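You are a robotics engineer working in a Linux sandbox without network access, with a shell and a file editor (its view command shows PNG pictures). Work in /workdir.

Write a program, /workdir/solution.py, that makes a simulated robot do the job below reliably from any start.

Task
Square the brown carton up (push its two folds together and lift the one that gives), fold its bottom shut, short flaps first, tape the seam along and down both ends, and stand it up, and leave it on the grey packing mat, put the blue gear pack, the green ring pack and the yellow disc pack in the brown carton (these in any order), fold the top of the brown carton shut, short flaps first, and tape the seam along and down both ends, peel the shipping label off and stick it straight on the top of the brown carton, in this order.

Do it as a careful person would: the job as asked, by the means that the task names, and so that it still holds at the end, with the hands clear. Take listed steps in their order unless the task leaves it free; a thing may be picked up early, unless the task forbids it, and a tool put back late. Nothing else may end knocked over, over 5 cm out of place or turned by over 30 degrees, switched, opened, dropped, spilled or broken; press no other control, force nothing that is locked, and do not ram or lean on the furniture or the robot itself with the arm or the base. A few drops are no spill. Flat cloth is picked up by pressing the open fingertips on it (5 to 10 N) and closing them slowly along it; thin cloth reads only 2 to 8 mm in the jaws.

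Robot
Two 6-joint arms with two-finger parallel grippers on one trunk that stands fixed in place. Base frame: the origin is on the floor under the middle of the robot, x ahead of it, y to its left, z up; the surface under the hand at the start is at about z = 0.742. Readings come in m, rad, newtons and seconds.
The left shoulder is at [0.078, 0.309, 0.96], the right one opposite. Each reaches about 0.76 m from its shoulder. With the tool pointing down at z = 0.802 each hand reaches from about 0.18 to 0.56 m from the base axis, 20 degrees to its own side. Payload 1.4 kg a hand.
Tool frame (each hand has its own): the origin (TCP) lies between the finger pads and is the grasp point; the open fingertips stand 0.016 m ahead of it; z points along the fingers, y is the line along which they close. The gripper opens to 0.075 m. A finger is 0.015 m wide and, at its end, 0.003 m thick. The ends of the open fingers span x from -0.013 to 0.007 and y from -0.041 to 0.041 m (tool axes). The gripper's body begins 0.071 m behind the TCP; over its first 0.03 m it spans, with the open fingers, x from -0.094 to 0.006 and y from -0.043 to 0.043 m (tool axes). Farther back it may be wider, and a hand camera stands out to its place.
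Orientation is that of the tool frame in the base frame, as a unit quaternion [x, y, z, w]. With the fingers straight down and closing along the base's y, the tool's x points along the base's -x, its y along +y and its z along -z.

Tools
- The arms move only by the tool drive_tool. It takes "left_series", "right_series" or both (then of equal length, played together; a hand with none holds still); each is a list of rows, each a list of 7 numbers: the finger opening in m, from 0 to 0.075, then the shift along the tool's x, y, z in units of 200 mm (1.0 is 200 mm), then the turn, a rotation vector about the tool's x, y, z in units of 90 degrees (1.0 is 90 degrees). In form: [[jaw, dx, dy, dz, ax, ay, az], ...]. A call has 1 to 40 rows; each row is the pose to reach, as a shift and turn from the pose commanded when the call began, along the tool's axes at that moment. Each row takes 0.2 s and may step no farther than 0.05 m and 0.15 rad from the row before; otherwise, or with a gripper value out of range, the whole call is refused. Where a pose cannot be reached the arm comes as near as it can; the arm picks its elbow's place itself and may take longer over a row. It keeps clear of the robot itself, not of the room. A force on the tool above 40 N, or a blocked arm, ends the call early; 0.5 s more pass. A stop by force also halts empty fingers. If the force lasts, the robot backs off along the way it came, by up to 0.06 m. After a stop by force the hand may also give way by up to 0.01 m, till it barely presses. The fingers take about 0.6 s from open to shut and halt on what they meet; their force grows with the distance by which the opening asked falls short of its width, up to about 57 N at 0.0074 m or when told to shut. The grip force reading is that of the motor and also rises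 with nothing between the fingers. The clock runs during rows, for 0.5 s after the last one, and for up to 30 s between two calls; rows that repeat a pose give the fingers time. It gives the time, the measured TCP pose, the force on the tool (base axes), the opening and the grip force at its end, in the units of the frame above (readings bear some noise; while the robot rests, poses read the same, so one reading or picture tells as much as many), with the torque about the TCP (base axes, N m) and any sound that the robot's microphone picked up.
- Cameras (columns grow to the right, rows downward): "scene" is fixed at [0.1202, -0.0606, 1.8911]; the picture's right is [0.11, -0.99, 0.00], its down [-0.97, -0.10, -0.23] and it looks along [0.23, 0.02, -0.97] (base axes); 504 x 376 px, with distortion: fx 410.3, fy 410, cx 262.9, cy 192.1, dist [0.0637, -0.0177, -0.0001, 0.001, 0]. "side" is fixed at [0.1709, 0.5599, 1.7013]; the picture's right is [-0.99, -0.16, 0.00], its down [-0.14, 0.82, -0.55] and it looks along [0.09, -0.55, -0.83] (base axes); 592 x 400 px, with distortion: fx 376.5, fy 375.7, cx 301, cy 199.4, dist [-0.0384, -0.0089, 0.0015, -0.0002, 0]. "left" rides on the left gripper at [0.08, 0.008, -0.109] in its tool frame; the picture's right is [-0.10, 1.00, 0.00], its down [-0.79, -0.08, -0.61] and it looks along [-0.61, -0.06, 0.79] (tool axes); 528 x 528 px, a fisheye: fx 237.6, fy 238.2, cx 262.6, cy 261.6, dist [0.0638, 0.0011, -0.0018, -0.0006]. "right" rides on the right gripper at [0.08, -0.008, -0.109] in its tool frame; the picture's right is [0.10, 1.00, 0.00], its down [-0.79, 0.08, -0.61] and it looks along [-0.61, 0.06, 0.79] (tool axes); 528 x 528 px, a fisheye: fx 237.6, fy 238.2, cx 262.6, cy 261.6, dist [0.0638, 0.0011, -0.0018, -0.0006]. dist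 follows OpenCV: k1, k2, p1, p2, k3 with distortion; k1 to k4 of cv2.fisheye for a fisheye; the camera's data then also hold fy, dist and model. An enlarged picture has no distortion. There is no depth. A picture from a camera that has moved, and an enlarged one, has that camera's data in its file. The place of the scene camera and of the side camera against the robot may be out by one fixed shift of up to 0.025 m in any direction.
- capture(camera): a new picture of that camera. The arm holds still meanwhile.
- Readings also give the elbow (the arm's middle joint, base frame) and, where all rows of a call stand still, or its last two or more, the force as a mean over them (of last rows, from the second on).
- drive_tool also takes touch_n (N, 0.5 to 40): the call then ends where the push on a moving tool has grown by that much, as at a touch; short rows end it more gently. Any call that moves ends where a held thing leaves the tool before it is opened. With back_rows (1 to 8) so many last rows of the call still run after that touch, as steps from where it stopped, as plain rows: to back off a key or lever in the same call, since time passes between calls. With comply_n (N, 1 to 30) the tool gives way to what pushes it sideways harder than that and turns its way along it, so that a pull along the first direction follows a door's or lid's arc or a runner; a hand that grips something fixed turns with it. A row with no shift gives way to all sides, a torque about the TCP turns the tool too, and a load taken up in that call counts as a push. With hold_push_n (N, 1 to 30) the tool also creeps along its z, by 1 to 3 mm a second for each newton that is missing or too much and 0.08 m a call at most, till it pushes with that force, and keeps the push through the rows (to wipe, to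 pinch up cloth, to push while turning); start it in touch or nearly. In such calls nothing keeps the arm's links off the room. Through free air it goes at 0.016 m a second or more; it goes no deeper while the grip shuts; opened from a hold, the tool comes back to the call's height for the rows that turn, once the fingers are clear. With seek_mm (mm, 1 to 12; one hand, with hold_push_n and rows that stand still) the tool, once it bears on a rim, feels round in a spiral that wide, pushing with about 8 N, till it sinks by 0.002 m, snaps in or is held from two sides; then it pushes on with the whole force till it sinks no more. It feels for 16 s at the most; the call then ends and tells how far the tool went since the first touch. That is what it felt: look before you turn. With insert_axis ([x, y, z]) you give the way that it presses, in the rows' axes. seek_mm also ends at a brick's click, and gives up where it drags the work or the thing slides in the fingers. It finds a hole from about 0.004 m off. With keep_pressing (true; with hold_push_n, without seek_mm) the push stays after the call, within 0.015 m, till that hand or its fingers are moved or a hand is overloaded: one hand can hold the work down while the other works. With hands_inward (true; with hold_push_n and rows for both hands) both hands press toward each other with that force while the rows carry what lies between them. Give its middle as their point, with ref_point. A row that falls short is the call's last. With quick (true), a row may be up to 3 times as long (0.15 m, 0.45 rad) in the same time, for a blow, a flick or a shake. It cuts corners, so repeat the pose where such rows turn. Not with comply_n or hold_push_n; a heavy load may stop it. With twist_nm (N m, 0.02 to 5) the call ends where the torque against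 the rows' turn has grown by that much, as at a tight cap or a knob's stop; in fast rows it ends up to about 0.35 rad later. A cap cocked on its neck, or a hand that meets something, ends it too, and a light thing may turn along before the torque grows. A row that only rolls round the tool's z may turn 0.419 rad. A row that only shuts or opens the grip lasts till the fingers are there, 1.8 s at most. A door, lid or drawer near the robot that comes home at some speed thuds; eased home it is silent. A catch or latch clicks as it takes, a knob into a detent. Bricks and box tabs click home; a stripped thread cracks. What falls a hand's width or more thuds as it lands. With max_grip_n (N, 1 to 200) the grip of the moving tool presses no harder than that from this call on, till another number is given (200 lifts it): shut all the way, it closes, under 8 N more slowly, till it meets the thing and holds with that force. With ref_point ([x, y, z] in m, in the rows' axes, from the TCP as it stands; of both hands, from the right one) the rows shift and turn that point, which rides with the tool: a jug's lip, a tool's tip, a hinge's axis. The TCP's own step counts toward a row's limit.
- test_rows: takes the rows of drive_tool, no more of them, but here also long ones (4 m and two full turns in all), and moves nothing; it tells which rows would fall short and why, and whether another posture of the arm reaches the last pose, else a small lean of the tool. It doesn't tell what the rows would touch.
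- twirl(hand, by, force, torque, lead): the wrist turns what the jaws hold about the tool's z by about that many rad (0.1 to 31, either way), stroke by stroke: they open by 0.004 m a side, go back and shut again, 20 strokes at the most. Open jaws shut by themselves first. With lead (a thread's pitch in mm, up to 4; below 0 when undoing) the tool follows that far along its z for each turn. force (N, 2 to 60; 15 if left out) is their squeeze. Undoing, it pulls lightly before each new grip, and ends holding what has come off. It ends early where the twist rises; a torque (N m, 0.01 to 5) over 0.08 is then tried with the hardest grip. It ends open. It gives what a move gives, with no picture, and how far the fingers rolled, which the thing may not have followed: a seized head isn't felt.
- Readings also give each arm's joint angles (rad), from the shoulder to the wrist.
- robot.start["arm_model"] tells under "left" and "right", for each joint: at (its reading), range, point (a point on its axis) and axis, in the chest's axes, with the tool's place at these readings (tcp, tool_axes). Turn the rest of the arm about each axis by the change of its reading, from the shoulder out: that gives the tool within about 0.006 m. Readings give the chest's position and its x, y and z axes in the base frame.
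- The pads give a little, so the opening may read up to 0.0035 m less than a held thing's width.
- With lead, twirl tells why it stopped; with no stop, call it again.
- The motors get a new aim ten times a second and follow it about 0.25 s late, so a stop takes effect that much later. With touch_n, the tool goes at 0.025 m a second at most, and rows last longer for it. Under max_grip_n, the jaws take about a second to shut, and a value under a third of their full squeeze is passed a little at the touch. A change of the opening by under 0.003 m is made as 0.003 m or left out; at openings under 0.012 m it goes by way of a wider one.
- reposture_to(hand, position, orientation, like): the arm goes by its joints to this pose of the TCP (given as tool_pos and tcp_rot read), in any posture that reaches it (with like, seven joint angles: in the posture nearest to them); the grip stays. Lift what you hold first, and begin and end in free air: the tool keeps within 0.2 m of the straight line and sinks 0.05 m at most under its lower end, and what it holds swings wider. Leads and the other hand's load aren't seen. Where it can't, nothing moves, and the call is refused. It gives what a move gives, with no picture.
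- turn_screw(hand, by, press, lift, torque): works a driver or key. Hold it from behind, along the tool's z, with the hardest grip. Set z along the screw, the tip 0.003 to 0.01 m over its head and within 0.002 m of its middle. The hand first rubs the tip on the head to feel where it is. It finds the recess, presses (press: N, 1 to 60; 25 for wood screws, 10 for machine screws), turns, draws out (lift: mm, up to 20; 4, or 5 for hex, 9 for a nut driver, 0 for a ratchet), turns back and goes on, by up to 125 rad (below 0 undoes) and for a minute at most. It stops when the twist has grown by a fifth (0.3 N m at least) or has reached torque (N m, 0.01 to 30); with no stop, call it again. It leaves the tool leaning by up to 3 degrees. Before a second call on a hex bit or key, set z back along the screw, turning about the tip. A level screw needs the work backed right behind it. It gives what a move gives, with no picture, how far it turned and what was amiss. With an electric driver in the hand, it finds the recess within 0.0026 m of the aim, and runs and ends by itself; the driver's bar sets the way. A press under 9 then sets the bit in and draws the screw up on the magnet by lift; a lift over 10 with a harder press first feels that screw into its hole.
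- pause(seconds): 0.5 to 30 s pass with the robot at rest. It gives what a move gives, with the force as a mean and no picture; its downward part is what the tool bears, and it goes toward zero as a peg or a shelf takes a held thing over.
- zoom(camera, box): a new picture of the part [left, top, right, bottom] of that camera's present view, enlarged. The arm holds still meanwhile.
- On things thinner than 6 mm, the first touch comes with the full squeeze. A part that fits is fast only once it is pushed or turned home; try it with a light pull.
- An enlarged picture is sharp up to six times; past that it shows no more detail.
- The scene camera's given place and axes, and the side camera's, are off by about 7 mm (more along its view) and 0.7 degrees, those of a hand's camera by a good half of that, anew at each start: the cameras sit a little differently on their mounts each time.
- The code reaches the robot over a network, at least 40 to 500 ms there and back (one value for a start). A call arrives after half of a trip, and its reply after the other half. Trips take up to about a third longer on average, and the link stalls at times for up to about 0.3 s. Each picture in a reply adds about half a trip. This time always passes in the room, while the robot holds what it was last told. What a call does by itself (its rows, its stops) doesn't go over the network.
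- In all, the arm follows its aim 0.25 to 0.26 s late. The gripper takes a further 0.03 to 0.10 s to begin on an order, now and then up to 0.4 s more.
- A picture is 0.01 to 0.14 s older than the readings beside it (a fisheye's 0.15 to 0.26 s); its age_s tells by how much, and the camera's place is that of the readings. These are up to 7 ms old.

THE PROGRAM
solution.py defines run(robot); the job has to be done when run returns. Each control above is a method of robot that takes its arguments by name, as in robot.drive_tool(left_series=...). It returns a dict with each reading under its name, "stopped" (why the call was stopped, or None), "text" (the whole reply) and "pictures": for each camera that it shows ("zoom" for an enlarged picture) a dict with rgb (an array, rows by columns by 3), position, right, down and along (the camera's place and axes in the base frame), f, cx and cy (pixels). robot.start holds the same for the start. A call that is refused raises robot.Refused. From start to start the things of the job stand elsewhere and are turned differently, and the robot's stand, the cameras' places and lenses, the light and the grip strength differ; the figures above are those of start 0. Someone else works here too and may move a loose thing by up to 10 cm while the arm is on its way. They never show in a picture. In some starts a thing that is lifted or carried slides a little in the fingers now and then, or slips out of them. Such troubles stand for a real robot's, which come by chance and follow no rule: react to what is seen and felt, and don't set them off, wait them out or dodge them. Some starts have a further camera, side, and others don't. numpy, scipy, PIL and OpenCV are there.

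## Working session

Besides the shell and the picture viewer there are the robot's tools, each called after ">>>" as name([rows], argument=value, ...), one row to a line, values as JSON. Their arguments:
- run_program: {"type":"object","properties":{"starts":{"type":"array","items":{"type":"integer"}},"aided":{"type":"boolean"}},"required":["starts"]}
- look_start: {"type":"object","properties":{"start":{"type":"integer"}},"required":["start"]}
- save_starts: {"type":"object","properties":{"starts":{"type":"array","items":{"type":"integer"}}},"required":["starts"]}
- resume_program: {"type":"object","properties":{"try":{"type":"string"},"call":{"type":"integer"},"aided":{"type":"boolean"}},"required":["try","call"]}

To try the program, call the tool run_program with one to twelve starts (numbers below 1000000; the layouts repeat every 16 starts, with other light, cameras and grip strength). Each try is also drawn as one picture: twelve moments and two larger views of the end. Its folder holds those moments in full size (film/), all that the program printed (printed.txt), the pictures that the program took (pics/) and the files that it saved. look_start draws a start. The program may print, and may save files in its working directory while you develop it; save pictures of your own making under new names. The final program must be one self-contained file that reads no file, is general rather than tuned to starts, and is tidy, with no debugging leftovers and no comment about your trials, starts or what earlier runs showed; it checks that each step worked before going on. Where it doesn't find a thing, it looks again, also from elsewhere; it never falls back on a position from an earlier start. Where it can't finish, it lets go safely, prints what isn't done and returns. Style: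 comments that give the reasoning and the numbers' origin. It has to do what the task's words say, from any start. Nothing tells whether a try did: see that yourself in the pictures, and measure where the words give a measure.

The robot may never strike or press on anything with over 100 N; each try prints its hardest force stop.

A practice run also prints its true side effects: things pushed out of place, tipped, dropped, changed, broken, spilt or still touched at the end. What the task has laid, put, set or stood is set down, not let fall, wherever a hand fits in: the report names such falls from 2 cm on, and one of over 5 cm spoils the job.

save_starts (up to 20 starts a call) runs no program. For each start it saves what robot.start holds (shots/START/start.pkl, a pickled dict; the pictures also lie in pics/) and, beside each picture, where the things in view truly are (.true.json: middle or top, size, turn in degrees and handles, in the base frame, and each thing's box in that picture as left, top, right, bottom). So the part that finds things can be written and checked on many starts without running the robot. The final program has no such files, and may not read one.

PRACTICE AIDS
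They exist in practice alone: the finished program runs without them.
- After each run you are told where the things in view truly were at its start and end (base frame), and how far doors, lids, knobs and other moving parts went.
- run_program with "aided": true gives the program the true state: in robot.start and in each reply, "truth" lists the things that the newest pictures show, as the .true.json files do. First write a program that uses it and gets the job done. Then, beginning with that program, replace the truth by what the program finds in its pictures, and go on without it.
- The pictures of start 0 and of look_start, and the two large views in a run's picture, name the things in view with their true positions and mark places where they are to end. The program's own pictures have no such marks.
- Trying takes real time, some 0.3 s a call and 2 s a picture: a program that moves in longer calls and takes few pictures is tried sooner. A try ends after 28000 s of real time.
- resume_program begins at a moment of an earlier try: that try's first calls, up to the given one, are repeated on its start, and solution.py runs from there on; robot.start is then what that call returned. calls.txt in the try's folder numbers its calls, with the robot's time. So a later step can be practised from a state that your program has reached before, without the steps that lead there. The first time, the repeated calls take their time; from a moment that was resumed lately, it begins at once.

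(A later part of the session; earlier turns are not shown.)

```bash
cd /workdir; grep -h -B1 -A0 "out of reach, \|left the tool; the commanded pose is now the measured one'\|heard" runs/105_start{50,54,60,62}/log.txt | grep -v "^--" | cut -c1-210; echo; ls runs/105_start50 | head -20; sed -n 300,312p runs/105_start50/calls.txt | cut -c1-200; cat prog/p2_drive.py
```

```text
    301 5.0 [-125 -41] [2 -1 0] [-0 0 3] rip 
   >> 302 ['right hand out of reach, approached as far as the arm can: row 1 (row 1: the arm would meet the other arm; short by 0.004 m and 0.0 rad)']
Trouble with the step 'tape the bottom': a move was cut short (out of reach).
   >> 308 ['heard: snap']
   >> 309 ['stopped in row 8 (right hand): the held thing left the tool; the commanded pose is now the measured one']
    310 5.0 [-125 -26] [3 -0 5] [0 1 3] rip 
   >> 311 ['right hand out of reach, approached as far as the arm can: row 2 (row 2: the arm would meet the other arm; short by 0.009 m and 0.0 rad)']
Trouble with the step 'tape the bottom': a move was cut short (out of reach).
   >> 317 ['heard: snap']
    404 0.0 [-196 -41] [0 2 -1] [1 2 4]  
   >> 405 ['heard: snap']
    746 5.5 [126 -56] [3 -2 -3] [-0 1 3] rip [511 -157 794] -84 t90 bbf=90 fbf=90 lbf=90 rbf=90 btf=90 ftf=90 ltf=93 rtf=92 rw=88
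   >> 747 ['heard: snap, rip']
    782 5.0 [-125 -41] [3 -1 -3] [-0 0 3] rip [511 -159 794] -84 t90 bbf=90 fbf=90 lbf=90 rbf=90 btf=90 ftf=90 ltf=93 rtf=92 rw=88
   >> 783 ['heard: snap, rip']
    790 0.0 [-195 -41] [0 0 -2] [1 1 5]  
   >> 791 ['heard: snap']
    316 0.0 [-196 -41] [-6 5 4] [4 0 1]  [363 -178 868] -83 t90 bbf=90 fbf=90 lbf=93 rbf=92 btf=2 ftf=1 ltf=0 rtf=-0 rw=87
   >> 317 ['heard: snap']
    659 5.5 [125 -56] [1 3 3] [0 2 2] rip 
   >> 660 ['heard: snap, rip']
    696 0.0 [-125 -56] [-1 -3 -6] [1 4 9]  
   >> 697 ["right hand out of reach, approached as far as the arm can: row 1 (row 1: the arm would meet the robot's body; short by 0.018 m and 0.052 rad)"]
Trouble with the step 'tape the top': a move was cut short (out of reach).
   >> 704 ['heard: snap']
   >> 705 ['stopped in row 35 (right hand): the held thing left the tool; the commanded pose is now the measured one']
    294 0.0 [-195 -41] [-4 1 3] [2 1 5]  [359 -161 868] -84 t90 bbf=90 fbf=90 lbf=93 rbf=92 btf=3 ftf=0 ltf=3 rtf=0 rw=88
   >> 295 ['heard: snap']
    295 0.0 [-215 -21] [2 -1 -1] [1 1 5]  
   >> 297 ['heard: thud', 'stopped in row 5 (right hand): the held thing left the tool; the commanded pose is now the measured one']

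calls.txt
check_112.pkl
check_116.pkl
check_134.pkl
check_139.pkl
check_169.pkl
check_174.pkl
check_205.pkl
check_219.pkl
check_246.pkl
check_53.pkl
check_59.pkl
check_73.pkl
check_74.pkl
check_99.pkl
film
film.png
log.txt
look_109.pkl
look_131.pkl
300 535.4 s drive_tool
301 536.8 s drive_tool
302 537.5 s drive_tool
303 538.4 s reposture_to
304 539.9 s drive_tool
305 542.1 s drive_tool
306 543.9 s drive_tool
307 551.1 s drive_tool
308 561.3 s drive_tool
309 563.6 s drive_tool
310 564.4 s reposture_to
311 565.1 s reposture_to
312 566.7 s drive_tool
# ---------------------------------------------------------------------------------------------------------
# Driving the arms
# ---------------------------------------------------------------------------------------------------------
FAR_AWAY = np.array([[9.0, 0, 0, 0]])       # stands for the other arm where that will have made room


def only(good, ways):
    """Puts the ways that aren't good out of reach, so that no plan takes them."""
    return shifted(ways, ~good[:, None, None] * Z * 9)


class Rig:
    """Both arms and the room round them."""

    def __init__(self, robot):
        self.robot = robot
        self.left, self.right = self.arms = Arm("left"), Arm("right")
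        self.heard, self.mat, self.rng = [], None, np.random.default_rng(0)
        self.things = []                        # those that rest on the table and have been found
        # The robot's own crossbar and mast, measured in pictures; the rest is added as it is seen.
        self.boxes = {"crossbar": (pose((0.025, 0, 0.828)), vec(0.14, 0.43, 0.034)),
                      "mast": (pose((-0.06, 0, 1.2)), vec(0.045, 0.045, 0.4)),
                      "table": (pose((0.7, 0, MAT_Z - 0.1)), vec(0.6, 1.2, 0.1))}
        self.read(robot.start)
        self.lose_step(self.arms)

    def other(self, arm):
        return self.right if arm is self.left else self.left

    def read(self, reply):
        for arm in self.arms:
            if arm.name + "_tool_pos" in reply:
                arm.reading = pose(reply[arm.name + "_tool_pos"],
                                   Rotation.from_quat(reply[arm.name + "_tcp_rot"]).as_matrix())
                arm.q = solve(arm.name, arm.reading)[0]     # finer than the rounded joint readings
                arm.gap, arm.force = reply[arm.name + "_finger_gap"], vec(*reply[arm.name + "_ft_force"])
        self.heard += [line for line in reply.get("text", "").splitlines() if line.startswith("heard")]
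        return reply

    def hears(self, sound):
        return any(sound in line for line in self.heard)

    def lose_step(self, arms):
        """After a stop the robot commands about the pose where the hand stands."""
        for arm in arms:
            arm.push, arm.lean, arm.in_step = np.zeros(3), np.zeros(6), False
            arm.command, arm.aim = arm.reading, arm.pose

    def regain_step(self, arm):
        """Rows are relative to the last command; naming a pose outright makes that known exactly again."""
        T = arm.reading
        try:
            self.read(self.robot.reposture_to(hand=arm.name, position=place(T).tolist(),
                                              orientation=Rotation.from_matrix(axes(T)).as_quat().tolist()))
        except self.robot.Refused:
            return
        arm.command, arm.aim, arm.in_step = T, arm.pose, True

    def move(self, ways, pushes=None, step=0.03, rest=0, least=1, **options):
        """Leads each arm of `ways` through its true poses, with equally many for both. `pushes` are the forces
        that the tools exert there (or, given once, at the end). A row covers `step` at most, each stretch has
        `least` rows or more, and `rest` more rows stand still at the end."""
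        ways = {arm: list(np.reshape(way, (-1, 4, 4))) for arm, way in ways.items()}
        count = max(map(len, ways.values()))
        forces, commands = {}, {arm: [] for arm in ways}
        for arm in ways:
            push = np.asarray((pushes or {}).get(arm, arm.push), float)
            forces[arm] = push if push.ndim == 2 else np.linspace(arm.push, push, count + 1)[1:]
        for i in range(count):
            twists = [twist_between(arm.aim, way[i]) for arm, way in ways.items()]
            rows = max(least, *(math.ceil(max(norm(t[:3]) / step, norm(t[3:]) / 0.12) - 1e-6) for t in twists))
            for arm, way in ways.items():
                before = arm.joints(arm.aim)[0]
                for share in np.arange(1, rows + 1) / rows:
                    q = arm.joints(blend(arm.aim, way[i], share))[0]
                    commands[arm].append(arm.command_for(q, arm.push + (forces[arm][i] - arm.push) * share, before))
                    before = q
                arm.aim, arm.push = way[i], forces[arm][i]
        self.send(commands, rest, options)

    def send(self, commands, rest, options):
        """Cuts the commands into rows that the robot takes (0.05 m, 0.15 rad, 40 a call) and plays them."""
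        rows = {arm: [arm.command] for arm in commands}
        for poses in zip(*commands.values()):
            twists = [twist_between(rows[arm][-1], T) for arm, T in zip(commands, poses)]
            count = max(1, *(math.ceil(max(norm(t[:3]) / 0.048, norm(t[3:]) / 0.145)) for t in twists))
            for arm, twist in zip(commands, twists):
                rows[arm] += [nudged(rows[arm][-1], twist * k / count) for k in range(1, count + 1)]
        rows = {arm: poses[1:] + poses[-1:] * rest for arm, poses in rows.items()}
        for first in range(0, max(map(len, rows.values())), 40):
            series = {}
            for arm, poses in rows.items():
                steps = inverse(arm.command) @ np.array(poses[first:first + 40])
                series[arm.name + "_series"] = np.c_[np.full(len(steps), arm.jaw), place(steps) / 0.2,
                                                     to_rotvec(axes(steps)) / (math.pi / 2)].tolist()
                arm.command = poses[first:first + 40][-1]
            try:
                reply = self.read(self.robot.drive_tool(**series, **options))
            except self.robot.Refused as refusal:
                self.lose_step(rows)
                raise Mishap(f"a move was refused ({refusal})")
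            if reply["stopped"] or "out of reach" in reply["text"]:
                self.lose_step(rows if "out of reach" in reply["text"] else self.arms)
                raise Mishap(f"a move was cut short ({reply['stopped'] or 'out of reach'})")

    def shift(self, arm, by, push=None, **options):
        self.move({arm: shifted(arm.aim, by)}, None if push is None else {arm: push}, **options)

    def set_jaw(self, arm, opening, **options):
        arm.jaw = opening
        self.move({arm: arm.aim}, rest=3, **options)

    def obstacles(self, but=()):
        """The boxes to keep clear of, without those of the things and fixtures named in `but`."""
        return ([box for name, box in self.boxes.items() if name not in but]
                + [box for thing in self.things if thing.name not in but for box in thing.boxes()])

    def freedom(self, arm, tools, gap=None, touched=(), but=(), beside=None, tip=0.02):
        """How well the arm can take each of a stack of tool poses: 1 is amply, under 0 not at all. Ample are
        0.2 rad from a joint's limit, 0.04 m from the other arm (which may be given as the spheres `beside`), and
        0.02 m from the room, less toward the fingertips. Their last `tip` and the load may touch the table
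        and the boxes `touched`."""
        q, room = arm.joints(tools)
        free, able = room / 0.2, room > 0
        spheres = arm.spheres(q[able], gap)
        behind = ((carry(tools[able], TIP)[:, None] - spheres[..., :3]) * tools[able][:, None, :3, 2]).sum(-1)
        behind[:, HAND_SPHERES:] = 1
        ample = np.clip(0.2 * behind, 0.005, 0.02)
        shares = [box_gaps(spheres, box) / ample for box in self.obstacles([*but, "table"])]
        behind[:, ARM_SPHERES:] = -1
        shares += [np.where(behind < tip, 1, box_gaps(spheres, box) / ample)
                   for box in [*touched, self.boxes["table"]]]
        apart = sphere_gap(spheres, self.other(arm).body() if beside is None else beside)
        free[able] = np.min([free[able], np.min(shares, (0, 2)), (apart - 0.01) / 0.03, own_gap(spheres) / 0.015], 0)
        return np.minimum(free, 1)

    def plan(self, arm, what, make, ranges, checks, enough=0.1, **scene):
        """Searches for a good way to do something. `make` turns columns of values from the `ranges` (least, best,
        most; without a best one, all are as good) into a stack of ways, each a few tool poses, and further stacks.
        `checks` names the poses to check, with those arguments of `freedom` in which they differ from `scene`.
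        Gives the best way and what belongs to it, if its freedom is `enough`."""
        low, best, high = np.transpose([r if len(r) == 3 else (r[0], np.mean(r), r[1]) for r in ranges])
        wished = np.array([len(r) == 3 for r in ranges])
        shares = self.rng.uniform(-1, 1, (600, len(best))) * np.linspace(0, 1, 600)[:, None] ** (0.4 * wished)

        def merit():
            return np.where(free > 0, np.sqrt(np.abs(free)), 2 * free) - (shares ** 2 * wished).sum(1) / 8

        for spread in (0.3, 0.25, 0.2, 0.15, 0.1, 0.1, 0.05):
            values = best + shares * np.where(shares < 0, best - low, high - best)
            made = make(*values.T)
            ways = made[0][:, list(checks)]
            q, room = arm.joints(ways)
            steps = twist_between(ways[:, :-1], ways[:, 1:])
            jumps = np.abs(np.diff(q, axis=1)).max(-1) - 6 * norm(steps[..., :3]) - 1.5 * norm(steps[..., 3:])
            free = np.minimum(np.minimum(room.min(1), 0.5 - jumps.max(1, initial=0)) / 0.2, 1)
            # Reach is quick to check and bounds the merit, so only promising ways are checked against the room.
            checked = np.zeros(len(ways), bool)
            while checked.sum() < 240 and not checked[np.argsort(-merit())[:8]].all():
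                some = np.argsort(np.where(checked, np.inf, -merit()))[:40]
                checked[some] = True
                for k, special in enumerate(checks.values()):
                    free[some] = np.minimum(free[some], self.freedom(arm, ways[some, k], **{**scene, **special}))
            top = np.argsort(np.where(checked, -merit(), np.inf))[:8]
            if free[top[0]] > (0.9 if spread > 0.2 else 0.5) and merit()[top[0]] > 0.75 - (0.3 - spread) * 4:
                break
            more = shares[self.rng.choice(top, 200)] + self.rng.normal(0, spread, (200, len(best)))
            shares = np.vstack([shares[top], np.clip(more, -1, 1)])
        explain(self, arm, what, ways[top[0]], free[top[0]], values[top[0]], checks, scene)  #dev
        if free[top[0]] < enough:
            raise Mishap(f"the {arm.name} hand has no room to {what}")
        return [column[top[0]] for column in made]

    def park(self, arm, jaw=None):
        """Out to its own side, clear of the other arm's work."""
        s = MIRROR[arm.name]
        self.travel(arm, pose((0.27, -s * 0.47, 1.03), attitude(-s * 30, 15)), jaw)

    def travel(self, arm, goal, jaw=None, but=(), margin=0.02):
        """Takes the hand to a pose by a free way. `but` names what it need not keep clear of."""
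        if not arm.in_step:
            self.regain_step(arm)
        q, room = arm.joints(goal)
        if room < 0:
            raise Mishap(f"the {arm.name} hand can't reach a pose")
        arm.idle, other = False, self.other(arm)
        if other.idle and sphere_gap(arm.spheres(np.linspace(arm.joints(arm.aim)[0], q, 8)), other.body()).min() < 0.03:
            self.park(other)
        jaw = arm.jaw if jaw is None else jaw
        arm.jaw = max(arm.jaw, jaw)     # planned with the wider of the two openings
        path = plan_path(arm, q, self.obstacles(but), other.body(), margin)
        arm.jaw, way = jaw, []
        for a, b in zip(path, path[1:]):
            way += list(arm.tool(np.linspace(a, b, int(np.abs(b - a).max() / 0.1) + 2)[1:]))
        self.move({arm: way}, {arm: np.zeros(3)}, step=0.04, rest=1)

    def settle(self, arm, T, tolerance=0.001, **options):
        """Goes to a pose in free air and works off what the joints' friction leaves over."""
        self.move({arm: T}, rest=1, **options)
        for _ in range(3):
            miss = carry(T, arm.point) - arm.where()
            if np.abs(miss).max() < tolerance:
                break
            self.shift(arm, 0.7 * miss, rest=1)
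```

View /workdir/runs/105_start50/film.png

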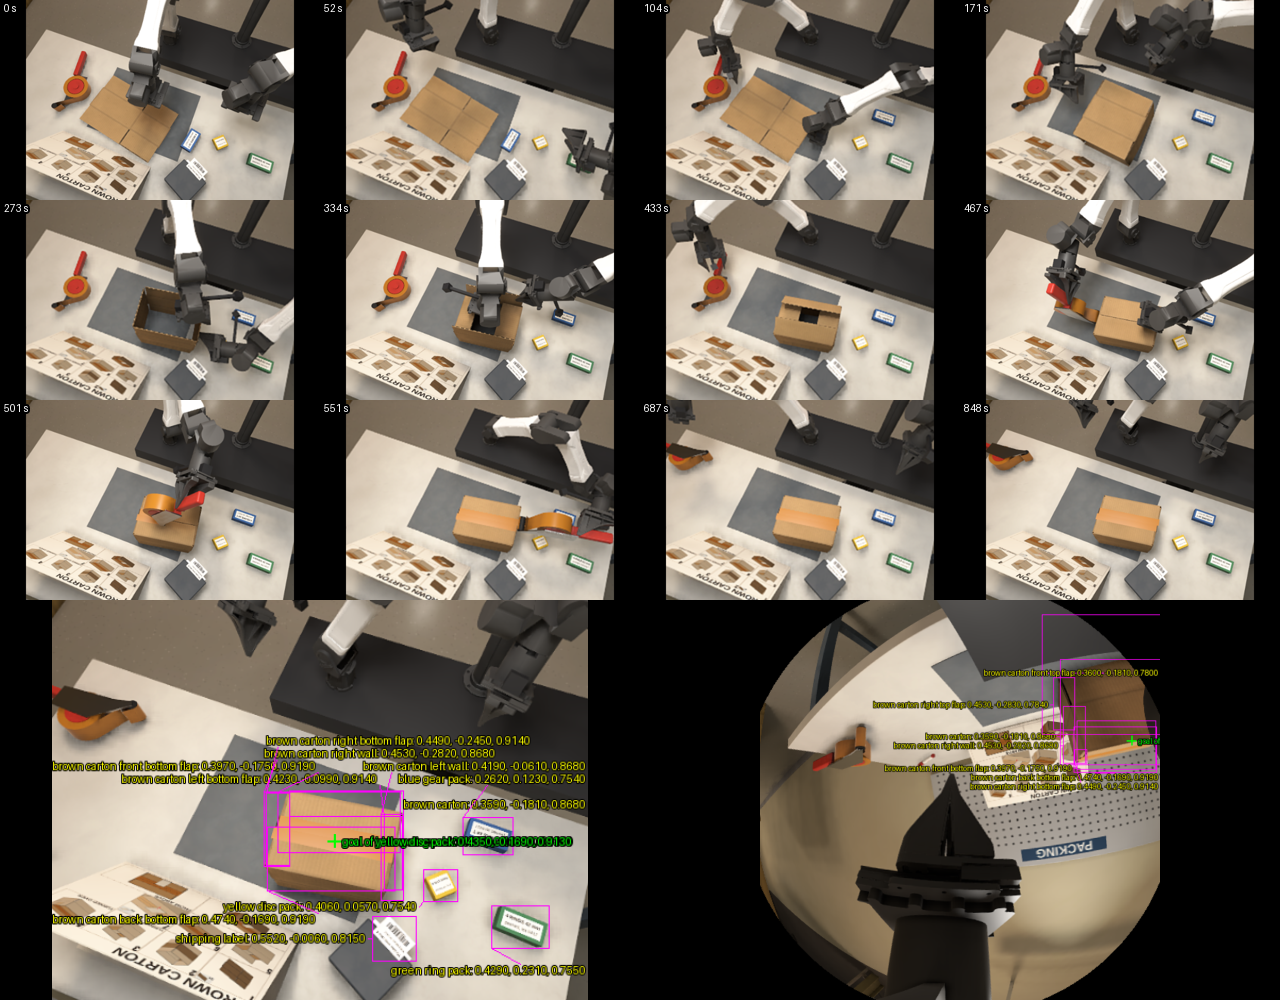

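```bash
cd /workdir; for f in $(grep -l "right hand): the held thing left" runs/10[0-5]_start*/log.txt); do echo "#### $f"; grep -B4 ">> .*right hand): the held thing left" $f | cut -c1-130; done 2>&1 | head -90
```

```text
#### runs/102_start34/log.txt
   no rip far 2
   no rip far 2
   >> 406 ['heard: snap']
== tape the bottom at call 406, t 797, real 1180
   >> 408 ['stopped in row 22 (right hand): the held thing left the tool; the commanded pose is now the measured one']
#### runs/102_start39/log.txt
      err [-0.7 1.3 2.2] -0.5 bbf=89 fbf=89 lbf=90 rbf=90 btf=41 ftf=40 ltf=96 rtf=99 bw=93 lw=87 rw=87
== fold the front top flap at call 813, t 1475, real 2149
  saw 816 gun 0.76 [476 -610 770] yaw 33.2 [] moved [1 0 0] [0.1 -0.2 0.3]
  saw 818 gun 0.85 [475 -611 771] yaw 32.5 [] moved [-1 -1 1] [0.1 -0.0 -0.8]
   >> 825 ['stopped in row 6 (right hand): the held thing left the tool; the commanded pose is now the measured one']
#### runs/104_start25/log.txt
  saw 269 gun 0.57 [-63 19 20] yaw 179.9 [] moved [-0 -0 1] [0.1 1.0 0.1]
  saw 280 gun 0.78 [395 -595 770] yaw 49.4 [] moved [1 1 1] [0.2 0.0 -0.6]
  saw 282 gun 0.86 [394 -596 770] yaw 49.5 [] moved [-1 -1 0] [0.1 -0.1 0.1]
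  saw 291 gun 0.58 [47 -19 6] yaw 0.4 [] moved [-1 -1 0] [-0.1 0.0 0.2]
   >> 292 ['stopped in row 21 (right hand): the held thing left the tool; the commanded pose is now the measured one']
#### runs/104_start31/log.txt
   watch 416 l[-15 11 -1][-0 8 21] bbf=92 fbf=91 lbf=113 rbf=1 btf=1 ftf=-1 ltf=3 rtf=0 bw=92 lw=88 rw=88
  saw 417 gun 0.52 [48 -18 5] yaw 0.4 [] moved [1 1 -1] [-0.0 0.7 0.9]
    418 0.0 [145 -56] [-1 -4 -7] [1 2 4]  
    420 0.0 [145 -56] [1 0 1] [-0 2 3]  [381 -154 868] -87 t90 bbf=92 fbf=91 lbf=113 rbf=1 rw=88
   >> 421 ['heard: thud', 'stopped in row 4 (right hand): the held thing left the tool; the commanded pose is now the measured one
#### runs/104_start46/log.txt
   plan r draw the tape 0.15 [100 69 11] 4:reach 6:reach
   plan r draw the tape 0.23 [100 70 15] 4:reach 6:reach
   plan r draw the tape 0.01 [99 68 -1] 4:reach 6:reach
   plan r draw the tape 0.06 [99 69 3] 4:reach 6:reach
   >> 389 ['stopped in row 6 (right hand): the held thing left the tool; the commanded pose is now the measured one']
--
      err [-0.2 0.9 2.2] 0.1 bbf=91 fbf=91 lbf=99 rbf=12 btf=2 ftf=2 ltf=1 rtf=0 bw=91 lw=89 rw=89
  saw 728 gun 0.84 [363 -647 770] yaw 10.8 [] moved [0 0 0] [-0.0 -0.1 1.0]
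  saw 730 gun 0.74 [364 -648 771] yaw 11.1 [] moved [1 -0 1] [0.1 -0.3 0.2]
  saw 737 gun 0.52 [48 -17 4] yaw 0.7 [] moved [-1 1 -0] [0.0 -0.4 0.3]
   >> 738 ['stopped in row 37 (right hand): the held thing left the tool; the commanded pose is now the measured one']
#### runs/105_start50/log.txt
    301 5.0 [-125 -41] [2 -1 0] [-0 0 3] rip 
   >> 302 ['right hand out of reach, approached as far as the arm can: row 1 (row 1: the arm would meet the other arm; short by 0.
Trouble with the step 'tape the bottom': a move was cut short (out of reach).
   >> 308 ['heard: snap']
   >> 309 ['stopped in row 8 (right hand): the held thing left the tool; the commanded pose is now the measured one']
#### runs/105_start60/log.txt
    696 0.0 [-125 -56] [-1 -3 -6] [1 4 9]  
   >> 697 ["right hand out of reach, approached as far as the arm can: row 1 (row 1: the arm would meet the robot's body; short by
Trouble with the step 'tape the top': a move was cut short (out of reach).
   >> 704 ['heard: snap']
   >> 705 ['stopped in row 35 (right hand): the held thing left the tool; the commanded pose is now the measured one']
#### runs/105_start61/log.txt
== put the green pack in at call 415, t 730, real 1160
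  saw 417 blue pack 1.00 [317 57 754] yaw -3.2 [] moved [2 0 -1] [0.0 0.2 -0.2]
  saw 420 blue pack 1.00 [316 57 755] yaw -2.8 [] moved [-1 1 1] [0.1 0.0 0.4]
  saw 428 blue pack 0.93 [-2 -0 15] yaw -179.9 [] moved [-1 -0 -0] [-0.1 -0.1 0.1]
   >> 429 ['stopped in row 9 (right hand): the held thing left the tool; the commanded pose is now the measured one']
--
  saw 480 yellow pack 0.74 [0 -0 14] yaw -179.9 [] moved [3 1 -1] [-0.0 0.5 0.1]
  saw 489 yellow pack 0.87 [345 137 754] yaw -45.2 [] moved [-1 -3 -0] [0.0 -0.0 -0.1]
  saw 492 yellow pack 1.00 [345 141 753] yaw -45.3 [] moved [-0 4 -0] [0.0 0.0 -0.0]
  saw 500 yellow pack 0.98 [1 1 13] yaw 179.8 [] moved [1 -1 -0] [0.0 0.3 -0.1]
   >> 501 ['stopped in row 6 (right hand): the held thing left the tool; the commanded pose is now the measured one']
#### runs/105_start62/log.txt
    292 0.0 [-166 -56] [-0 -0 5] [-0 1 7]  
    294 0.0 [-195 -41] [-4 1 3] [2 1 5]  [359 -161 868] -84 t90 bbf=90 fbf=90 lbf=93 rbf=92 btf=3 ftf=0 ltf=3 rtf=0 rw=88
   >> 295 ['heard: snap']
    295 0.0 [-215 -21] [2 -1 -1] [1 1 5]  
   >> 297 ['heard: thud', 'stopped in row 5 (right hand): the held thing left the tool; the commanded pose is now the measured one
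```

```bash
cd /workdir; ls runs/105_start62/film; sed -n 290,300p runs/105_start62/calls.txt; grep -A14 ">> 297" runs/105_start62/log.txt | cut -c1-170; grep "gun" runs/105_start62/log.txt | tail -22 | cut -c1-170
```

```text
00_0s.png
01_111s.png
02_330s.png
03_461s.png
04_568s.png
05_609s.png
06_620s.png
07_736s.png
08_911s.png
09_1014s.png
10_1118s.png
11_1248s.png
290 525.4 s drive_tool
291 532.0 s drive_tool
292 534.4 s drive_tool
293 537.4 s drive_tool
294 537.4 s capture
295 540.5 s drive_tool
296 549.9 s drive_tool
297 551.8 s drive_tool
298 552.5 s reposture_to
299 553.3 s reposture_to
300 554.9 s drive_tool
   >> 297 ['heard: thud', 'stopped in row 5 (right hand): the held thing left the tool; the commanded pose is now the measured one']
Trouble with the step 'tape the bottom': a move was cut short (stopped in row 5 (right hand): the held thing left the tool; the commanded pose is now the measured one).
  saw 307 carton 0.80 [441 -163 870] yaw -84.1 [88 90 91 95 93 -1 0 1 2] moved [0 -2 -2] [-0.3 -0.2 -0.8]
      err [1.0 0.9 1.8] 0.2 bbf=90 fbf=90 lbf=93 rbf=92 btf=2 ftf=0 ltf=3 rtf=0 bw=92 lw=88 rw=88
   strip 309 [82 82 82 81 13 9 8] [-0.87 -0.05 0.49]
   strip 311 [76 89 93 92 54 49 52] [0.61 -0.24 0.75]
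== tape the bottom at call 311, t 582, real 948
   fits [0.00 0.34]
   fits [0.00 0.34 0.75]
  saw 313 gun 0.75 [519 -856 770] yaw 74.5 [] moved [59 -168 1] [0.3 -0.2 18.1]
== lay the gun aside at call 313, t 586, real 954
  > roll_over
   plan l roll the carton over 1.00 [77 42 106]
   plan r roll the carton over 1.00 [75 42 -111]
    m 314 l[426 -19 878][0 1 1]F[0 0 0] [359 -161 868] -84 t90 bbf=90 fbf=90 lbf=93 rbf=92 btf=2 ftf=0 ltf=3 rtf=0 rw=88
Trouble with the step 'tape the top': the right hand has no room to move the gun.
  saw 631 gun 0.86 [521 -857 771] yaw 75.5 [] moved [-7 0 -1] [-0.1 -0.0 -0.6]
   plan r move the gun -3.96 [-20 11 39 -60 -45 1 -156] 0:reach
   plan r move the gun -3.96 [-23 -3 40 -60 -45 0 -168] 0:reach
   plan r move the gun -3.95 [-22 2 39 -60 -45 1 -140] 0:reach
   plan r move the gun -3.95 [-24 -5 39 -60 -45 2 -88] 0:reach
   plan r move the gun -3.95 [-52 -2 36 -60 -45 2 -256] 0:reach
Trouble with the step 'tape the top': the right hand has no room to move the gun.
  saw 639 gun 0.86 [521 -856 771] yaw 74.9 [] moved [-1 1 -0] [-0.1 0.0 -0.6]
   plan r move the gun -3.98 [-24 -4 46 -60 -45 2 -251] 0:reach
   plan r move the gun -3.99 [-21 4 42 -60 -45 0 -267] 0:reach
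   plan r move the gun -3.98 [-21 3 38 -60 -45 2 -254] 0:reach
   plan r move the gun -3.99 [-26 -0 39 -60 -45 0 -121] 0:reach
   plan r move the gun -3.98 [-26 5 38 -60 -45 2 -287] 0:reach
Trouble with the step 'tape the top': the right hand has no room to move the gun.
  saw 647 gun 0.88 [523 -857 772] yaw 75.5 [] moved [2 -1 1] [0.1 -0.1 0.6]
   plan r move the gun -3.98 [-15 -5 42 -60 -45 0 -202] 0:reach
   plan r move the gun -3.97 [-27 -2 39 -60 -45 2 -218] 0:reach
   plan r move the gun -3.97 [-18 -0 39 -60 -45 2 -212] 0:reach
   plan r move the gun -3.97 [-20 -1 42 -60 -45 2 -251] 0:reach
   plan r move the gun -3.97 [-17 2 40 -60 -45 2 -167] 0:reach
Trouble with the step 'tape the top': the right hand has no room to move the gun.
```

```bash
cd /workdir; awk '/== fold the front top/{f=1} f' runs/105_start55/log.txt | cut -c1-200 | head -48; grep -h "plan l hold" runs/105_start*/log.txt | cut -c1-150 | head -20
```

```text
== fold the front top flap at call 784, t 1342, real 2028
  saw 787 gun 0.88 [433 -647 769] yaw 31.0 [] moved [1 -1 0] [-0.1 -0.2 1.5]
  saw 789 gun 0.73 [432 -648 771] yaw 30.9 [] moved [-1 -1 1] [0.1 0.0 -0.1]
  saw 798 gun 0.59 [47 -17 8] yaw -0.0 [] moved [0 0 0] [0.1 0.0 -0.0]
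    check 802 0.83 0.36 [1 -1 1]
      elsewhere 0.39 [3 -0 0]
    h 803 34 [1 -4 -2] 3 [0 -0 -0] 
    h 804 34 [1 3 4] 0 [0 -0 -0] 
    h 805 34 [-2 -2 -7] 2 [0 -0 -2] 
    h 806 55 [1 -2 1] 3 [0 -1 -6] [583 -200 794] -83 t90 bbf=90 fbf=90 lbf=90 rbf=90 btf=56 ftf=58 ltf=91 rtf=94 rw=87
    h 808 66 [1 -3 -5] 5 [0 -2 -10] [583 -200 794] -83 t90 bbf=90 fbf=90 lbf=90 rbf=90 btf=72 ftf=75 ltf=91 rtf=94 rw=87
    h 810 78 [2 -4 -7] 8 [0 -2 -11] [583 -200 794] -83 t90 bbf=90 fbf=90 lbf=90 rbf=90 btf=87 ftf=88 ltf=91 rtf=94 rw=87
    h 812 78 [2 -3 -10] 10 [0 -2 -11] [583 -200 794] -83 t90 bbf=90 fbf=90 lbf=90 rbf=90 btf=89 ftf=90 ltf=91 rtf=94 rw=87
    h 814 78 [3 -2 -10] 11 [0 -2 -11] [583 -200 794] -83 t90 bbf=90 fbf=90 lbf=90 rbf=90 btf=90 ftf=90 ltf=91 rtf=94 rw=87
   >> 816 ['stopped in row 3 (left hand): the arm was blocked (hand on something outside); the commanded pose is now the measured one']
Trouble with the step 'tape the top': a move was cut short (stopped in row 3 (left hand): the arm was blocked (hand on something outside); the commanded pose is now the measured one).
  saw 825 gun 0.64 [47 -17 8] yaw 0.0 [] moved [0 0 0] [0.1 0.4 0.1]
  saw 837 carton 0.78 [507 -220 796] yaw -83.0 [92 49 92 52 91 95 91 92 93] moved [0 -0 -0] [-0.1 0.1 -0.0]
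      err [0.5 -0.5 1.3] 0.3 bbf=90 fbf=90 lbf=90 rbf=90 btf=50 ftf=50 ltf=91 rtf=94 bw=93 lw=87 rw=87
  saw 840 gun 0.82 [429 -644 769] yaw 31.1 [] moved [2 1 0] [0.0 -0.3 0.6]
  saw 842 gun 0.80 [429 -645 770] yaw 30.4 [] moved [-0 -2 1] [-0.0 0.1 -0.7]
  saw 851 gun 0.62 [48 -17 6] yaw 0.1 [] moved [0 0 0] [0.0 0.1 0.2]
    check 855 0.82 0.34 [0 1 -0]
      elsewhere 0.33 [1 1 -1]
    h 856 45 [2 -4 0] 3 [0 -0 -0] 
    h 857 45 [2 4 3] -0 [0 -0 -0] 
    h 858 45 [2 -1 -1] 1 [0 -0 -0] 
    h 859 55 [3 -1 3] 1 [0 -0 -1] [583 -200 794] -83 t90 bbf=90 fbf=90 lbf=90 rbf=90 btf=54 ftf=54 ltf=91 rtf=94 rw=87
    h 861 66 [3 -0 1] 1 [0 -1 -5] [583 -200 794] -83 t90 bbf=90 fbf=90 lbf=90 rbf=90 btf=67 ftf=67 ltf=91 rtf=94 rw=87
    h 863 78 [3 -2 -4] 3 [0 -1 -8] [583 -200 794] -83 t90 bbf=90 fbf=90 lbf=90 rbf=90 btf=84 ftf=85 ltf=91 rtf=94 rw=87
   >> 865 ['stopped in row 3 (left hand): the arm was blocked (hand on something outside); the commanded pose is now the measured one']
Trouble with the step 'tape the top': a move was cut short (stopped in row 3 (left hand): the arm was blocked (hand on something outside); the commanded pose is now the measured one).
  saw 875 gun 0.56 [48 -17 6] yaw -0.0 [] moved [-0 0 1] [0.0 -0.2 -0.2]
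   fits [0.65 0.64]
  saw 887 carton 0.76 [507 -220 796] yaw -83.4 [92 50 93 53 91 95 91 92 93] moved [-0 0 0] [-0.3 0.0 -0.4]
      err [0.5 -1.2 1.5] -0.0 bbf=90 fbf=90 lbf=90 rbf=90 btf=51 ftf=51 ltf=91 rtf=94 bw=93 lw=87 rw=87
  saw 890 gun 0.84 [432 -644 769] yaw 30.1 [] moved [2 1 0] [-0.1 -0.2 0.4]
  saw 892 gun 0.76 [432 -646 771] yaw 29.2 [] moved [-0 -1 2] [0.1 -0.1 -0.9]
  saw 902 gun 0.58 [48 -18 4] yaw -0.0 [] moved [0 1 -0] [0.0 0.4 0.3]
    check 906 0.91 0.66 [0 -1 -1]
    h 907 46 [3 -5 -0] 3 [0 -0 -0] 
    h 908 46 [1 4 2] 1 [0 -0 -0] 
    h 909 46 [-0 2 -1] -0 [0 -0 -0] 
    h 910 55 [2 1 -0] -1 [0 -0 -1] [583 -200 794] -83 t90 bbf=90 fbf=90 lbf=90 rbf=90 btf=59 ftf=57 ltf=91 rtf=94 rw=87
    h 912 66 [2 2 2] -3 [0 -1 -4] [583 -200 794] -83 t90 bbf=90 fbf=90 lbf=90 rbf=90 btf=68 ftf=65 ltf=91 rtf=94 rw=87
    h 914 78 [4 1 2] -3 [0 -1 -8] [583 -200 794] -83 t90 bbf=90 fbf=90 lbf=90 rbf=90 btf=80 ftf=78 ltf=91 rtf=94 rw=87
   >> 916 ['stopped in row 3 (left hand): the arm was blocked (hand on something outside); the commanded pose is now the measured one']
Trouble with the step 'tape the top': a move was cut short (stopped in row 3 (left hand): the arm was blocked (hand on something outside); the commanded pose is now the measured one).
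```

```bash
cd /workdir; cat prog/p1_arm.py
```

```text
# ---------------------------------------------------------------------------------------------------------
# The arms: kinematics, shape and softness
# ---------------------------------------------------------------------------------------------------------
MIRROR = {"left": -1, "right": 1}
# Link sizes and joint ranges are those of robot.start["arm_model"], without its idle third joint.
ARM_BASE = {"left": vec(0.06, 0.3, 0.96), "right": vec(0.06, -0.3, 0.96)}
UPPER_ARM, FOREARM, WRIST_DROP = vec(0, 0, 0.264), vec(0.245, 0, 0.06), 0.074
SHOULDER_OUT, WRIST_TO_TCP = 0.02, vec(0.044, 0, 0.1663)
JOINT_LOW = vec(-2.583, -1.536, 0.035, -1.536, 0.035, -2.059)
JOINT_HIGH = vec(3.019, 2.059, 3.054, 1.536, 3.107, 2.059)
DOWN = np.diag([-1.0, 1.0, -1.0])
OPEN = 0.075
TIP = vec(0, 0, 0.016)

# Identified from the lag of the joint readings behind their commands: stiffness (N m/rad), the dead band
# that friction leaves (rad), and how that band widens with the joint's load (rad/N m).
STIFFNESS = vec(80, 80, 80, 10, 10, 10)
DEAD_BAND = vec(0.0068, 0.009, 0.003, 0.020, 0.0185, 0.015)
DEAD_BAND_PER_LOAD = vec(0, 0.002, 0.0033, 0.004, 0, 0)
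DROOP = vec(0, 0.0003, 0.0008, 0, 0, 0)
# Identified from hand pictures of the mat: play (rad) and give (rad/N m) between motor and link.
PLAY = np.radians([0.17, 0.09, 0.04, 0.07, 0.16, 0.15])
GIVE = np.radians([0.05, 0.05, 0.03, 0.45, 0.65, 0.7])
# What differs from one day to the next, and by about how much: six joint offsets, the shift and turn of the
# arm's base, and the shift and turn of the camera on its mount.
ERROR_MEAN = np.r_[np.zeros(9), 0, np.radians(-0.9), 0, np.zeros(6)]
ERROR_SD = np.r_[np.radians([0.5, 0.6, 0.6, 3, 2.5, 2.5]), 0.025, 0.025, 0.008, np.radians([0.25, 0.5, 1.5]),
                 np.full(3, 0.0045), np.radians([0.5] * 3)]


def attitude(azimuth, tilt, roll=0):
    """Tool axes: from straight down the fingers tilt toward the azimuth. At roll 0 the camera is below."""
    return turn(Z, azimuth) @ turn(Y, -np.asarray(tilt)) @ turn(Z, roll) @ DOWN


def holding(p, R, point=TIP):
    """The tool pose with axes R that brings the tool's point to p."""
    return pose(p - (R @ np.asarray(point)[..., None])[..., 0], R)


def chain(name, q):
    """Tool pose, and each joint's axis and a point on it."""
    s, q = MIRROR[name], np.asarray(q)
    yaw = spin(Z, s * q[..., 0])
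    forearm = yaw @ spin(Y, q[..., 1] + q[..., 2] - math.pi / 2)
    wrist = forearm @ spin(Y, q[..., 3] - math.pi / 2)
    R = wrist @ spin(X, -s * (q[..., 4] - math.pi / 2)) @ spin(Z, -s * q[..., 5]) @ DOWN
    shoulder = ARM_BASE[name] + yaw[..., 0] * SHOULDER_OUT
    elbow = shoulder + yaw @ spin(Y, q[..., 1]) @ UPPER_ARM
    upper_wrist = elbow + forearm @ FOREARM
    lower_wrist = upper_wrist - wrist[..., 2] * WRIST_DROP
    across = yaw[..., 1]
    joint_axes = np.stack([s * yaw[..., 2], across, across, across, -s * wrist[..., 0], s * R[..., 2]], -2)
    pivots = np.stack([0 * shoulder + ARM_BASE[name], shoulder, elbow, upper_wrist, lower_wrist, lower_wrist], -2)
    return pose(lower_wrist + R @ WRIST_TO_TCP, R), joint_axes, pivots


def solve(name, T):
    """Elbow-up joint angles for a tool pose, and how far (about rad) the arm is from being all but stretched out.
    In the last 5 mm, the joints' friction reads as a force of 40 N."""
    s = MIRROR[name]
    w = place(T) - axes(T) @ WRIST_TO_TCP - ARM_BASE[name]
    yaw = np.arctan2(w[..., 1], w[..., 0])
    M = spin(Z, -yaw) @ axes(T) @ DOWN
    pitch = np.arctan2(M[..., 0, 2], M[..., 2, 2])
    out = norm(w[..., :2]) - SHOULDER_OUT + WRIST_DROP * np.sin(pitch)
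    up = w[..., 2] + WRIST_DROP * np.cos(pitch)
    a, b, c = norm(UPPER_ARM), norm(FOREARM), np.hypot(out, up)
    bend = np.arccos(np.clip((c * c - a * a - b * b) / (2 * a * b), -1, 1))
    shoulder = np.arctan2(out, up) - np.arctan2(b * np.sin(bend), a + b * np.cos(bend))
    elbow = bend + math.atan2(FOREARM[2], FOREARM[0])
    q = [s * yaw, shoulder, elbow, wrap(pitch - shoulder - elbow + math.pi, 2 * math.pi),
         math.pi / 2 + s * np.arcsin(np.clip(M[..., 1, 2], -1, 1)), -s * np.arctan2(M[..., 1, 0], M[..., 1, 1])]
    return np.stack(q, -1), (a + b - c - 0.005) * 10


def beads(start, end, count, radius):
    """A row of spheres (x, y, z, radius)."""
    return np.c_[np.linspace(start, end, count), np.full(count, radius)]


def camera_place(name):
    return vec(0.08, -MIRROR[name] * 0.008, -0.109)


def hand_spheres(name, gap):
    """The hand in its tool frame, measured in pictures: two tapering fingers, their carriages, the rail, the
    motor and the camera on its stalk."""
    finger = np.vstack([beads((0.005, 0.002, 0.006), (0.007, 0.002, -0.05), 5, 0.002),
                        beads((-0.015, 0.002, 0.004), (-0.09, 0.002, -0.05), 6, 0.002),
                        beads((0.004, 0.006, 0.003), (0.006, 0.033, -0.05), 5, 0.002),
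                        beads((-0.015, 0.006, 0.003), (-0.06, 0.033, -0.05), 5, 0.002),
                        beads((0.004, 0.002, 0.014), (-0.006, 0.002, 0.014), 2, 0.002),
                        beads((0, 0.026, -0.062), (-0.092, 0.026, -0.062), 5, 0.012)]) + vec(0, gap / 2, 0, 0)
    rail = [beads((-0.002, y, -0.08), (-0.086, y, -0.08), 4, 0.012) for y in (-0.033, 0, 0.033)]
    return np.vstack([finger, finger * vec(1, -1, 1, 1), *rail,
                      beads((-0.044, 0, -0.115), (-0.044, 0, -0.175), 3, 0.033),
                      beads((0, 0, -0.12), (0.06, 0, -0.115), 4, 0.009), np.r_[camera_place(name), 0.018]])


HAND_SPHERES = len(hand_spheres("left", 0))
ARM_SPHERES = HAND_SPHERES + 13     # with those of the links; those of a load follow


def leading(R, direction):
    """The corner of the shut fingertips that lies foremost in a direction, in the tool's frame."""
    corners = np.array([(x, y, TIP[2]) for x in (-0.008, 0.005) for y in (-0.003, 0.003)])
    return corners[np.argmax((np.asarray(direction)[..., None, :] @ R @ corners.T)[..., 0, :], -1)]


def gripping(R, direction):
    """Whether the shut fingertips hold on card when they press that way. They do with their outer side, and
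    slide with their end or their narrow edges."""
    return np.abs(R[..., 1] @ direction) > 0.68


def rise_of(R, points):
    """How far points of the tool lie above the lowest corner of its shut fingertips."""
    return (R @ (points - leading(R, -Z))[..., None])[..., 2, 0]


def carry_spheres(T, spheres):
    centres = carry(T, spheres[:, :3])
    return np.concatenate([centres, np.broadcast_to(spheres[:, 3:], centres.shape[:-1] + (1,))], -1)


class Arm:
    """One arm: what it reads, what it was told, and the model that links both to where the hand truly is."""

    def __init__(self, name):
        self.name = name
        self.error, self.error_cov = ERROR_MEAN, np.diag(ERROR_SD ** 2)
        self.reading = self.q = self.gap = self.force = None
        self.command = None                     # the pose that the robot was last told, as it reads poses
        self.aim = None                         # the true pose that was meant by it
        self.in_step = False                    # False after a stop, when the command is only roughly known
        self.idle = False                       # True while it only stands where its last task has left it
        self.jaw = OPEN
        self.tints = []                         # the colour cast of its camera, picture by picture
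        self.lean = np.zeros(6)                 # -1..1: on which side of its dead band each joint trails
        self.push, self.point = np.zeros(3), TIP    # the force that the tool is to exert, and where
        self.held, self.load = None, np.eye(4)      # the thing that it carries, and its pose in the tool's frame
        self.source = None                          # where that thing lay, and the opening with which it was taken

    @property
    def weight(self):
        return 9.81 * self.held.mass if self.held else 0

    def base(self, error=None):
        error = self.error if error is None else error
        return nudged(pose(ARM_BASE[self.name]), error[6:12]) @ pose(-ARM_BASE[self.name])

    def set_error(self, error):
        """With a new model, the standing command means another pose."""
        meant = self.joints(self.aim)[0] - self.error[:6]
        self.error, self.aim = error, self.pose_at(meant, error)

    def torques(self, q, push):
        """Joint torques from the arm's own weight (link masses estimated), and from the load and the push."""
        T, joint_axes, pivots = chain(self.name, q)

        def of(point, force, joints=6):
            return (np.cross(point - pivots, force) * joint_axes).sum(1) * (np.arange(6) < joints)

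        links = [((pivots[j] + pivots[j + 1]) / 2, mass, j + 1) for j, mass in ((1, 1.2), (2, 0.9), (3, 0.45))]
        links += [(pivots[4], 0.35, 5), (carry(T, (-0.035, 0, -0.1)), 0.75, 6)]
        own = sum(of(centre, -9.81 * mass * Z, joints) for centre, mass, joints in links)
        return own, of(place(T @ self.load), -self.weight * Z) + of(carry(T, self.point), -push)

    def link_angles(self):
        """The links' angles by the readings, but for the joint offsets."""
        return self.q - PLAY * self.lean + GIVE * sum(self.torques(self.q, self.push))

    def pose_at(self, link_angles, error):
        return self.base(error) @ chain(self.name, link_angles + error[:6])[0]

    @property
    def pose(self):
        return self.pose_at(self.link_angles(), self.error)

    def where(self):
        return carry(self.pose, self.point)

    def lag(self):
        return carry(self.aim, self.point) - self.where()

    def joints(self, T):
        """True joint angles for true tool poses, and the room (rad) that is left to the nearest limit."""
        q, slack = solve(self.name, inverse(self.base()) @ T)
        read = q - self.error[:6]
        return q, np.minimum(np.minimum(read - JOINT_LOW, JOINT_HIGH - read).min(-1), slack)

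    def tool(self, q):
        return self.base() @ chain(self.name, q)[0]

    def spheres(self, q, gap=None):
        """The arm, the hand and its load as spheres, for true joint angles."""
        T, joint_axes, pivots = chain(self.name, q)
        shoulder, elbow, upper, lower = (pivots[..., j, :] for j in (1, 2, 3, 4))
        out = -MIRROR[self.name] * joint_axes[..., 4, :]
        along = unit(upper - elbow)
        raised = elbow + 0.058 * unit(np.cross(along, joint_axes[..., 1, :])) + 0.014 * along
        # Round the elbow, the radii are those by which the robot keeps its arms apart (probed with test_rows).
        rows = [(lower + out * 0.04, lower + out * 0.075, (0.034, 0.034)), (upper, upper + out * 0.06, (0.036, 0.036)),
                (raised, upper, (0.04, 0.064, 0.042, 0.038, 0.038, 0.038)),
                ((shoulder + elbow) / 2, elbow, (0.046, 0.051, 0.059))]
        links = np.stack([np.concatenate([a + (b - a) * k / (len(radii) - 1), 0 * a[..., :1] + radius], -1)
                          for a, b, radii in rows for k, radius in enumerate(radii)], -2)
        hand = carry_spheres(T, hand_spheres(self.name, self.jaw if gap is None else gap))
        load = [carry_spheres(T @ self.load, self.held.spheres)] if self.held else []
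        spheres = np.concatenate([hand, links, *load], -2)
        spheres[..., :3] = spheres[..., :3] @ axes(self.base()).T + place(self.base())
        return spheres

    def body(self):
        return self.spheres(self.joints(self.aim)[0])

    def bearable(self, push, most=20):
        """The push, cut down to `most` N and to what turns the command 0.27 rad off the soft arm's pose. Not far
        beyond that, the robot takes the arm for blocked."""
        q = self.joints(self.aim)[0]
        pushes = np.outer(np.linspace(1, 0.3, 15), push * min(1, most / (norm(push) + 1e-9)))
        return next((push for push in pushes if norm(self.torques(q, push)[1] / STIFFNESS @ chain(self.name, q)[1]) < 0.27),
                    pushes[-1])

    def command_for(self, q, push, before):
        """The command that brings the links to q with the tool exerting `push`: it leads the joints by their
        dead band, on the side toward which they go, and by their load over their stiffness."""
        self.lean = np.clip(self.lean + (q - before) / 0.002, -1, 1)
        own, load = self.torques(q, push)
        motor = q - self.error[:6] + PLAY * self.lean - GIVE * (own + load)
        band = DEAD_BAND + DEAD_BAND_PER_LOAD * np.abs(own + load)
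        told = np.clip(motor + band * self.lean - DROOP * own - load / STIFFNESS, JOINT_LOW + 0.01, JOINT_HIGH - 0.01)
        told[2] = max(told[2], 0.3)     # short of the stretched arm, which the robot calls out of reach
        return chain(self.name, told)[0]


# ---------------------------------------------------------------------------------------------------------
# Keeping clear. Obstacles are boxes (pose, half sizes), by name.
# ---------------------------------------------------------------------------------------------------------
def box_gaps(spheres, box):
    frame, half = box
    outside = np.abs((spheres[..., :3] - place(frame)) @ axes(frame)) - half
    return norm(np.maximum(outside, 0)) + np.minimum(outside.max(-1), 0) - spheres[..., 3]


def sphere_gap(spheres, others):
    """Least gap between each set of spheres of a stack and one other set."""
    a, b = spheres[..., :3], others[:, :3]
    squares = (a * a).sum(-1)[..., None] + (b * b).sum(-1) - 2 * a @ b.T
    return (np.sqrt(np.maximum(squares, 0)) - spheres[..., 3:] - others[:, 3]).min((-1, -2))


def own_gap(spheres):
    """Least gap between a hand and its own upper arm and base, with the radii that test_rows asks for."""
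    middle, elbow = spheres[..., ARM_SPHERES - 3, :3], spheres[..., ARM_SPHERES - 1, :3]
    shoulder = 2 * middle - elbow
    own = np.stack([shoulder - 0.1 * Z, shoulder - 0.05 * Z, shoulder, (shoulder + middle) / 2, middle], -2)
    hand = spheres[..., :HAND_SPHERES:3, None, :]
    return (norm(hand[..., :3] - own[..., None, :, :]) - hand[..., 3] - 0.06).min((-1, -2))


def gaps(spheres, boxes, other_arm):
    """Least gap to each box, to the other arm and to the arm's own base."""
    return np.stack([box_gaps(spheres, box).min(-1) for box in boxes]
                    + [sphere_gap(spheres, other_arm), own_gap(spheres)], -1)


def plan_path(arm, goal, boxes, other_arm, margin):
    """A joint path to `goal` by two trees that grow toward each other (RRT-connect), then cut short. It
    keeps the margin from everything that its two ends keep it from."""
    start = arm.joints(arm.aim)[0]
    rng = np.random.default_rng(0)
    weight = vec(0.5, 0.45, 0.35, 0.25, 0.2, 0.12)      # about how far the hand moves per rad of each joint
    at_ends = gaps(arm.spheres(np.array([start, goal])), boxes, other_arm)

    def free(a, b):
        q = np.linspace(a, b, int(norm((b - a) * weight) / 0.012) + 2)
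        # Near an end that lies closer to something, the margin shrinks to what that end has.
        eased = [gap - 0.003 + 0.15 * norm((q - end) * weight)[:, None] for gap, end in zip(at_ends, (start, goal))]
        return (gaps(arm.spheres(q), boxes, other_arm) >= np.minimum(margin, np.minimum(*eased))).all()

    def branch(tree, node):
        return branch(tree, node[1]) + [node[0]] if node else []

    if free(start, goal):
        return [start, goal]
    low = np.maximum(np.minimum(start, goal) - 0.7, JOINT_LOW + arm.error[:6] + vec(0, 0, 0.4, 0.1, 0.1, 0.1))
    high = np.minimum(np.maximum(start, goal) + 0.7, JOINT_HIGH + arm.error[:6] - 0.1)
    trees = [[(start, None)], [(goal, None)]]
    for count in range(3000):
        tree, facing = trees[count % 2], trees[1 - count % 2]
        target = rng.uniform(low, high)
        near = min(tree, key=lambda node: norm((node[0] - target) * weight))
        new = near[0] + (target - near[0]) * min(1, rng.uniform(0.03, 0.25) / norm((target - near[0]) * weight))
        if free(near[0], new):
            tree.append((new, near))
            meet = min(facing, key=lambda node: norm((node[0] - new) * weight))
            if free(new, meet[0]):
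                path = (branch(tree, tree[-1]) + branch(facing, meet)[::-1])[::1 - 2 * (count % 2)]
                break
    else:
        raise Mishap(f"the {arm.name} hand finds no free way")
    for _ in range(25):
        i, j = np.sort(rng.integers(0, len(path) - 1, 2))
        a, b = (path[k] + (path[k + 1] - path[k]) * rng.random() for k in (i, j))
        if i < j and free(a, b):
            path = path[:i + 1] + [a, b] + path[j + 1:]
    return path
```

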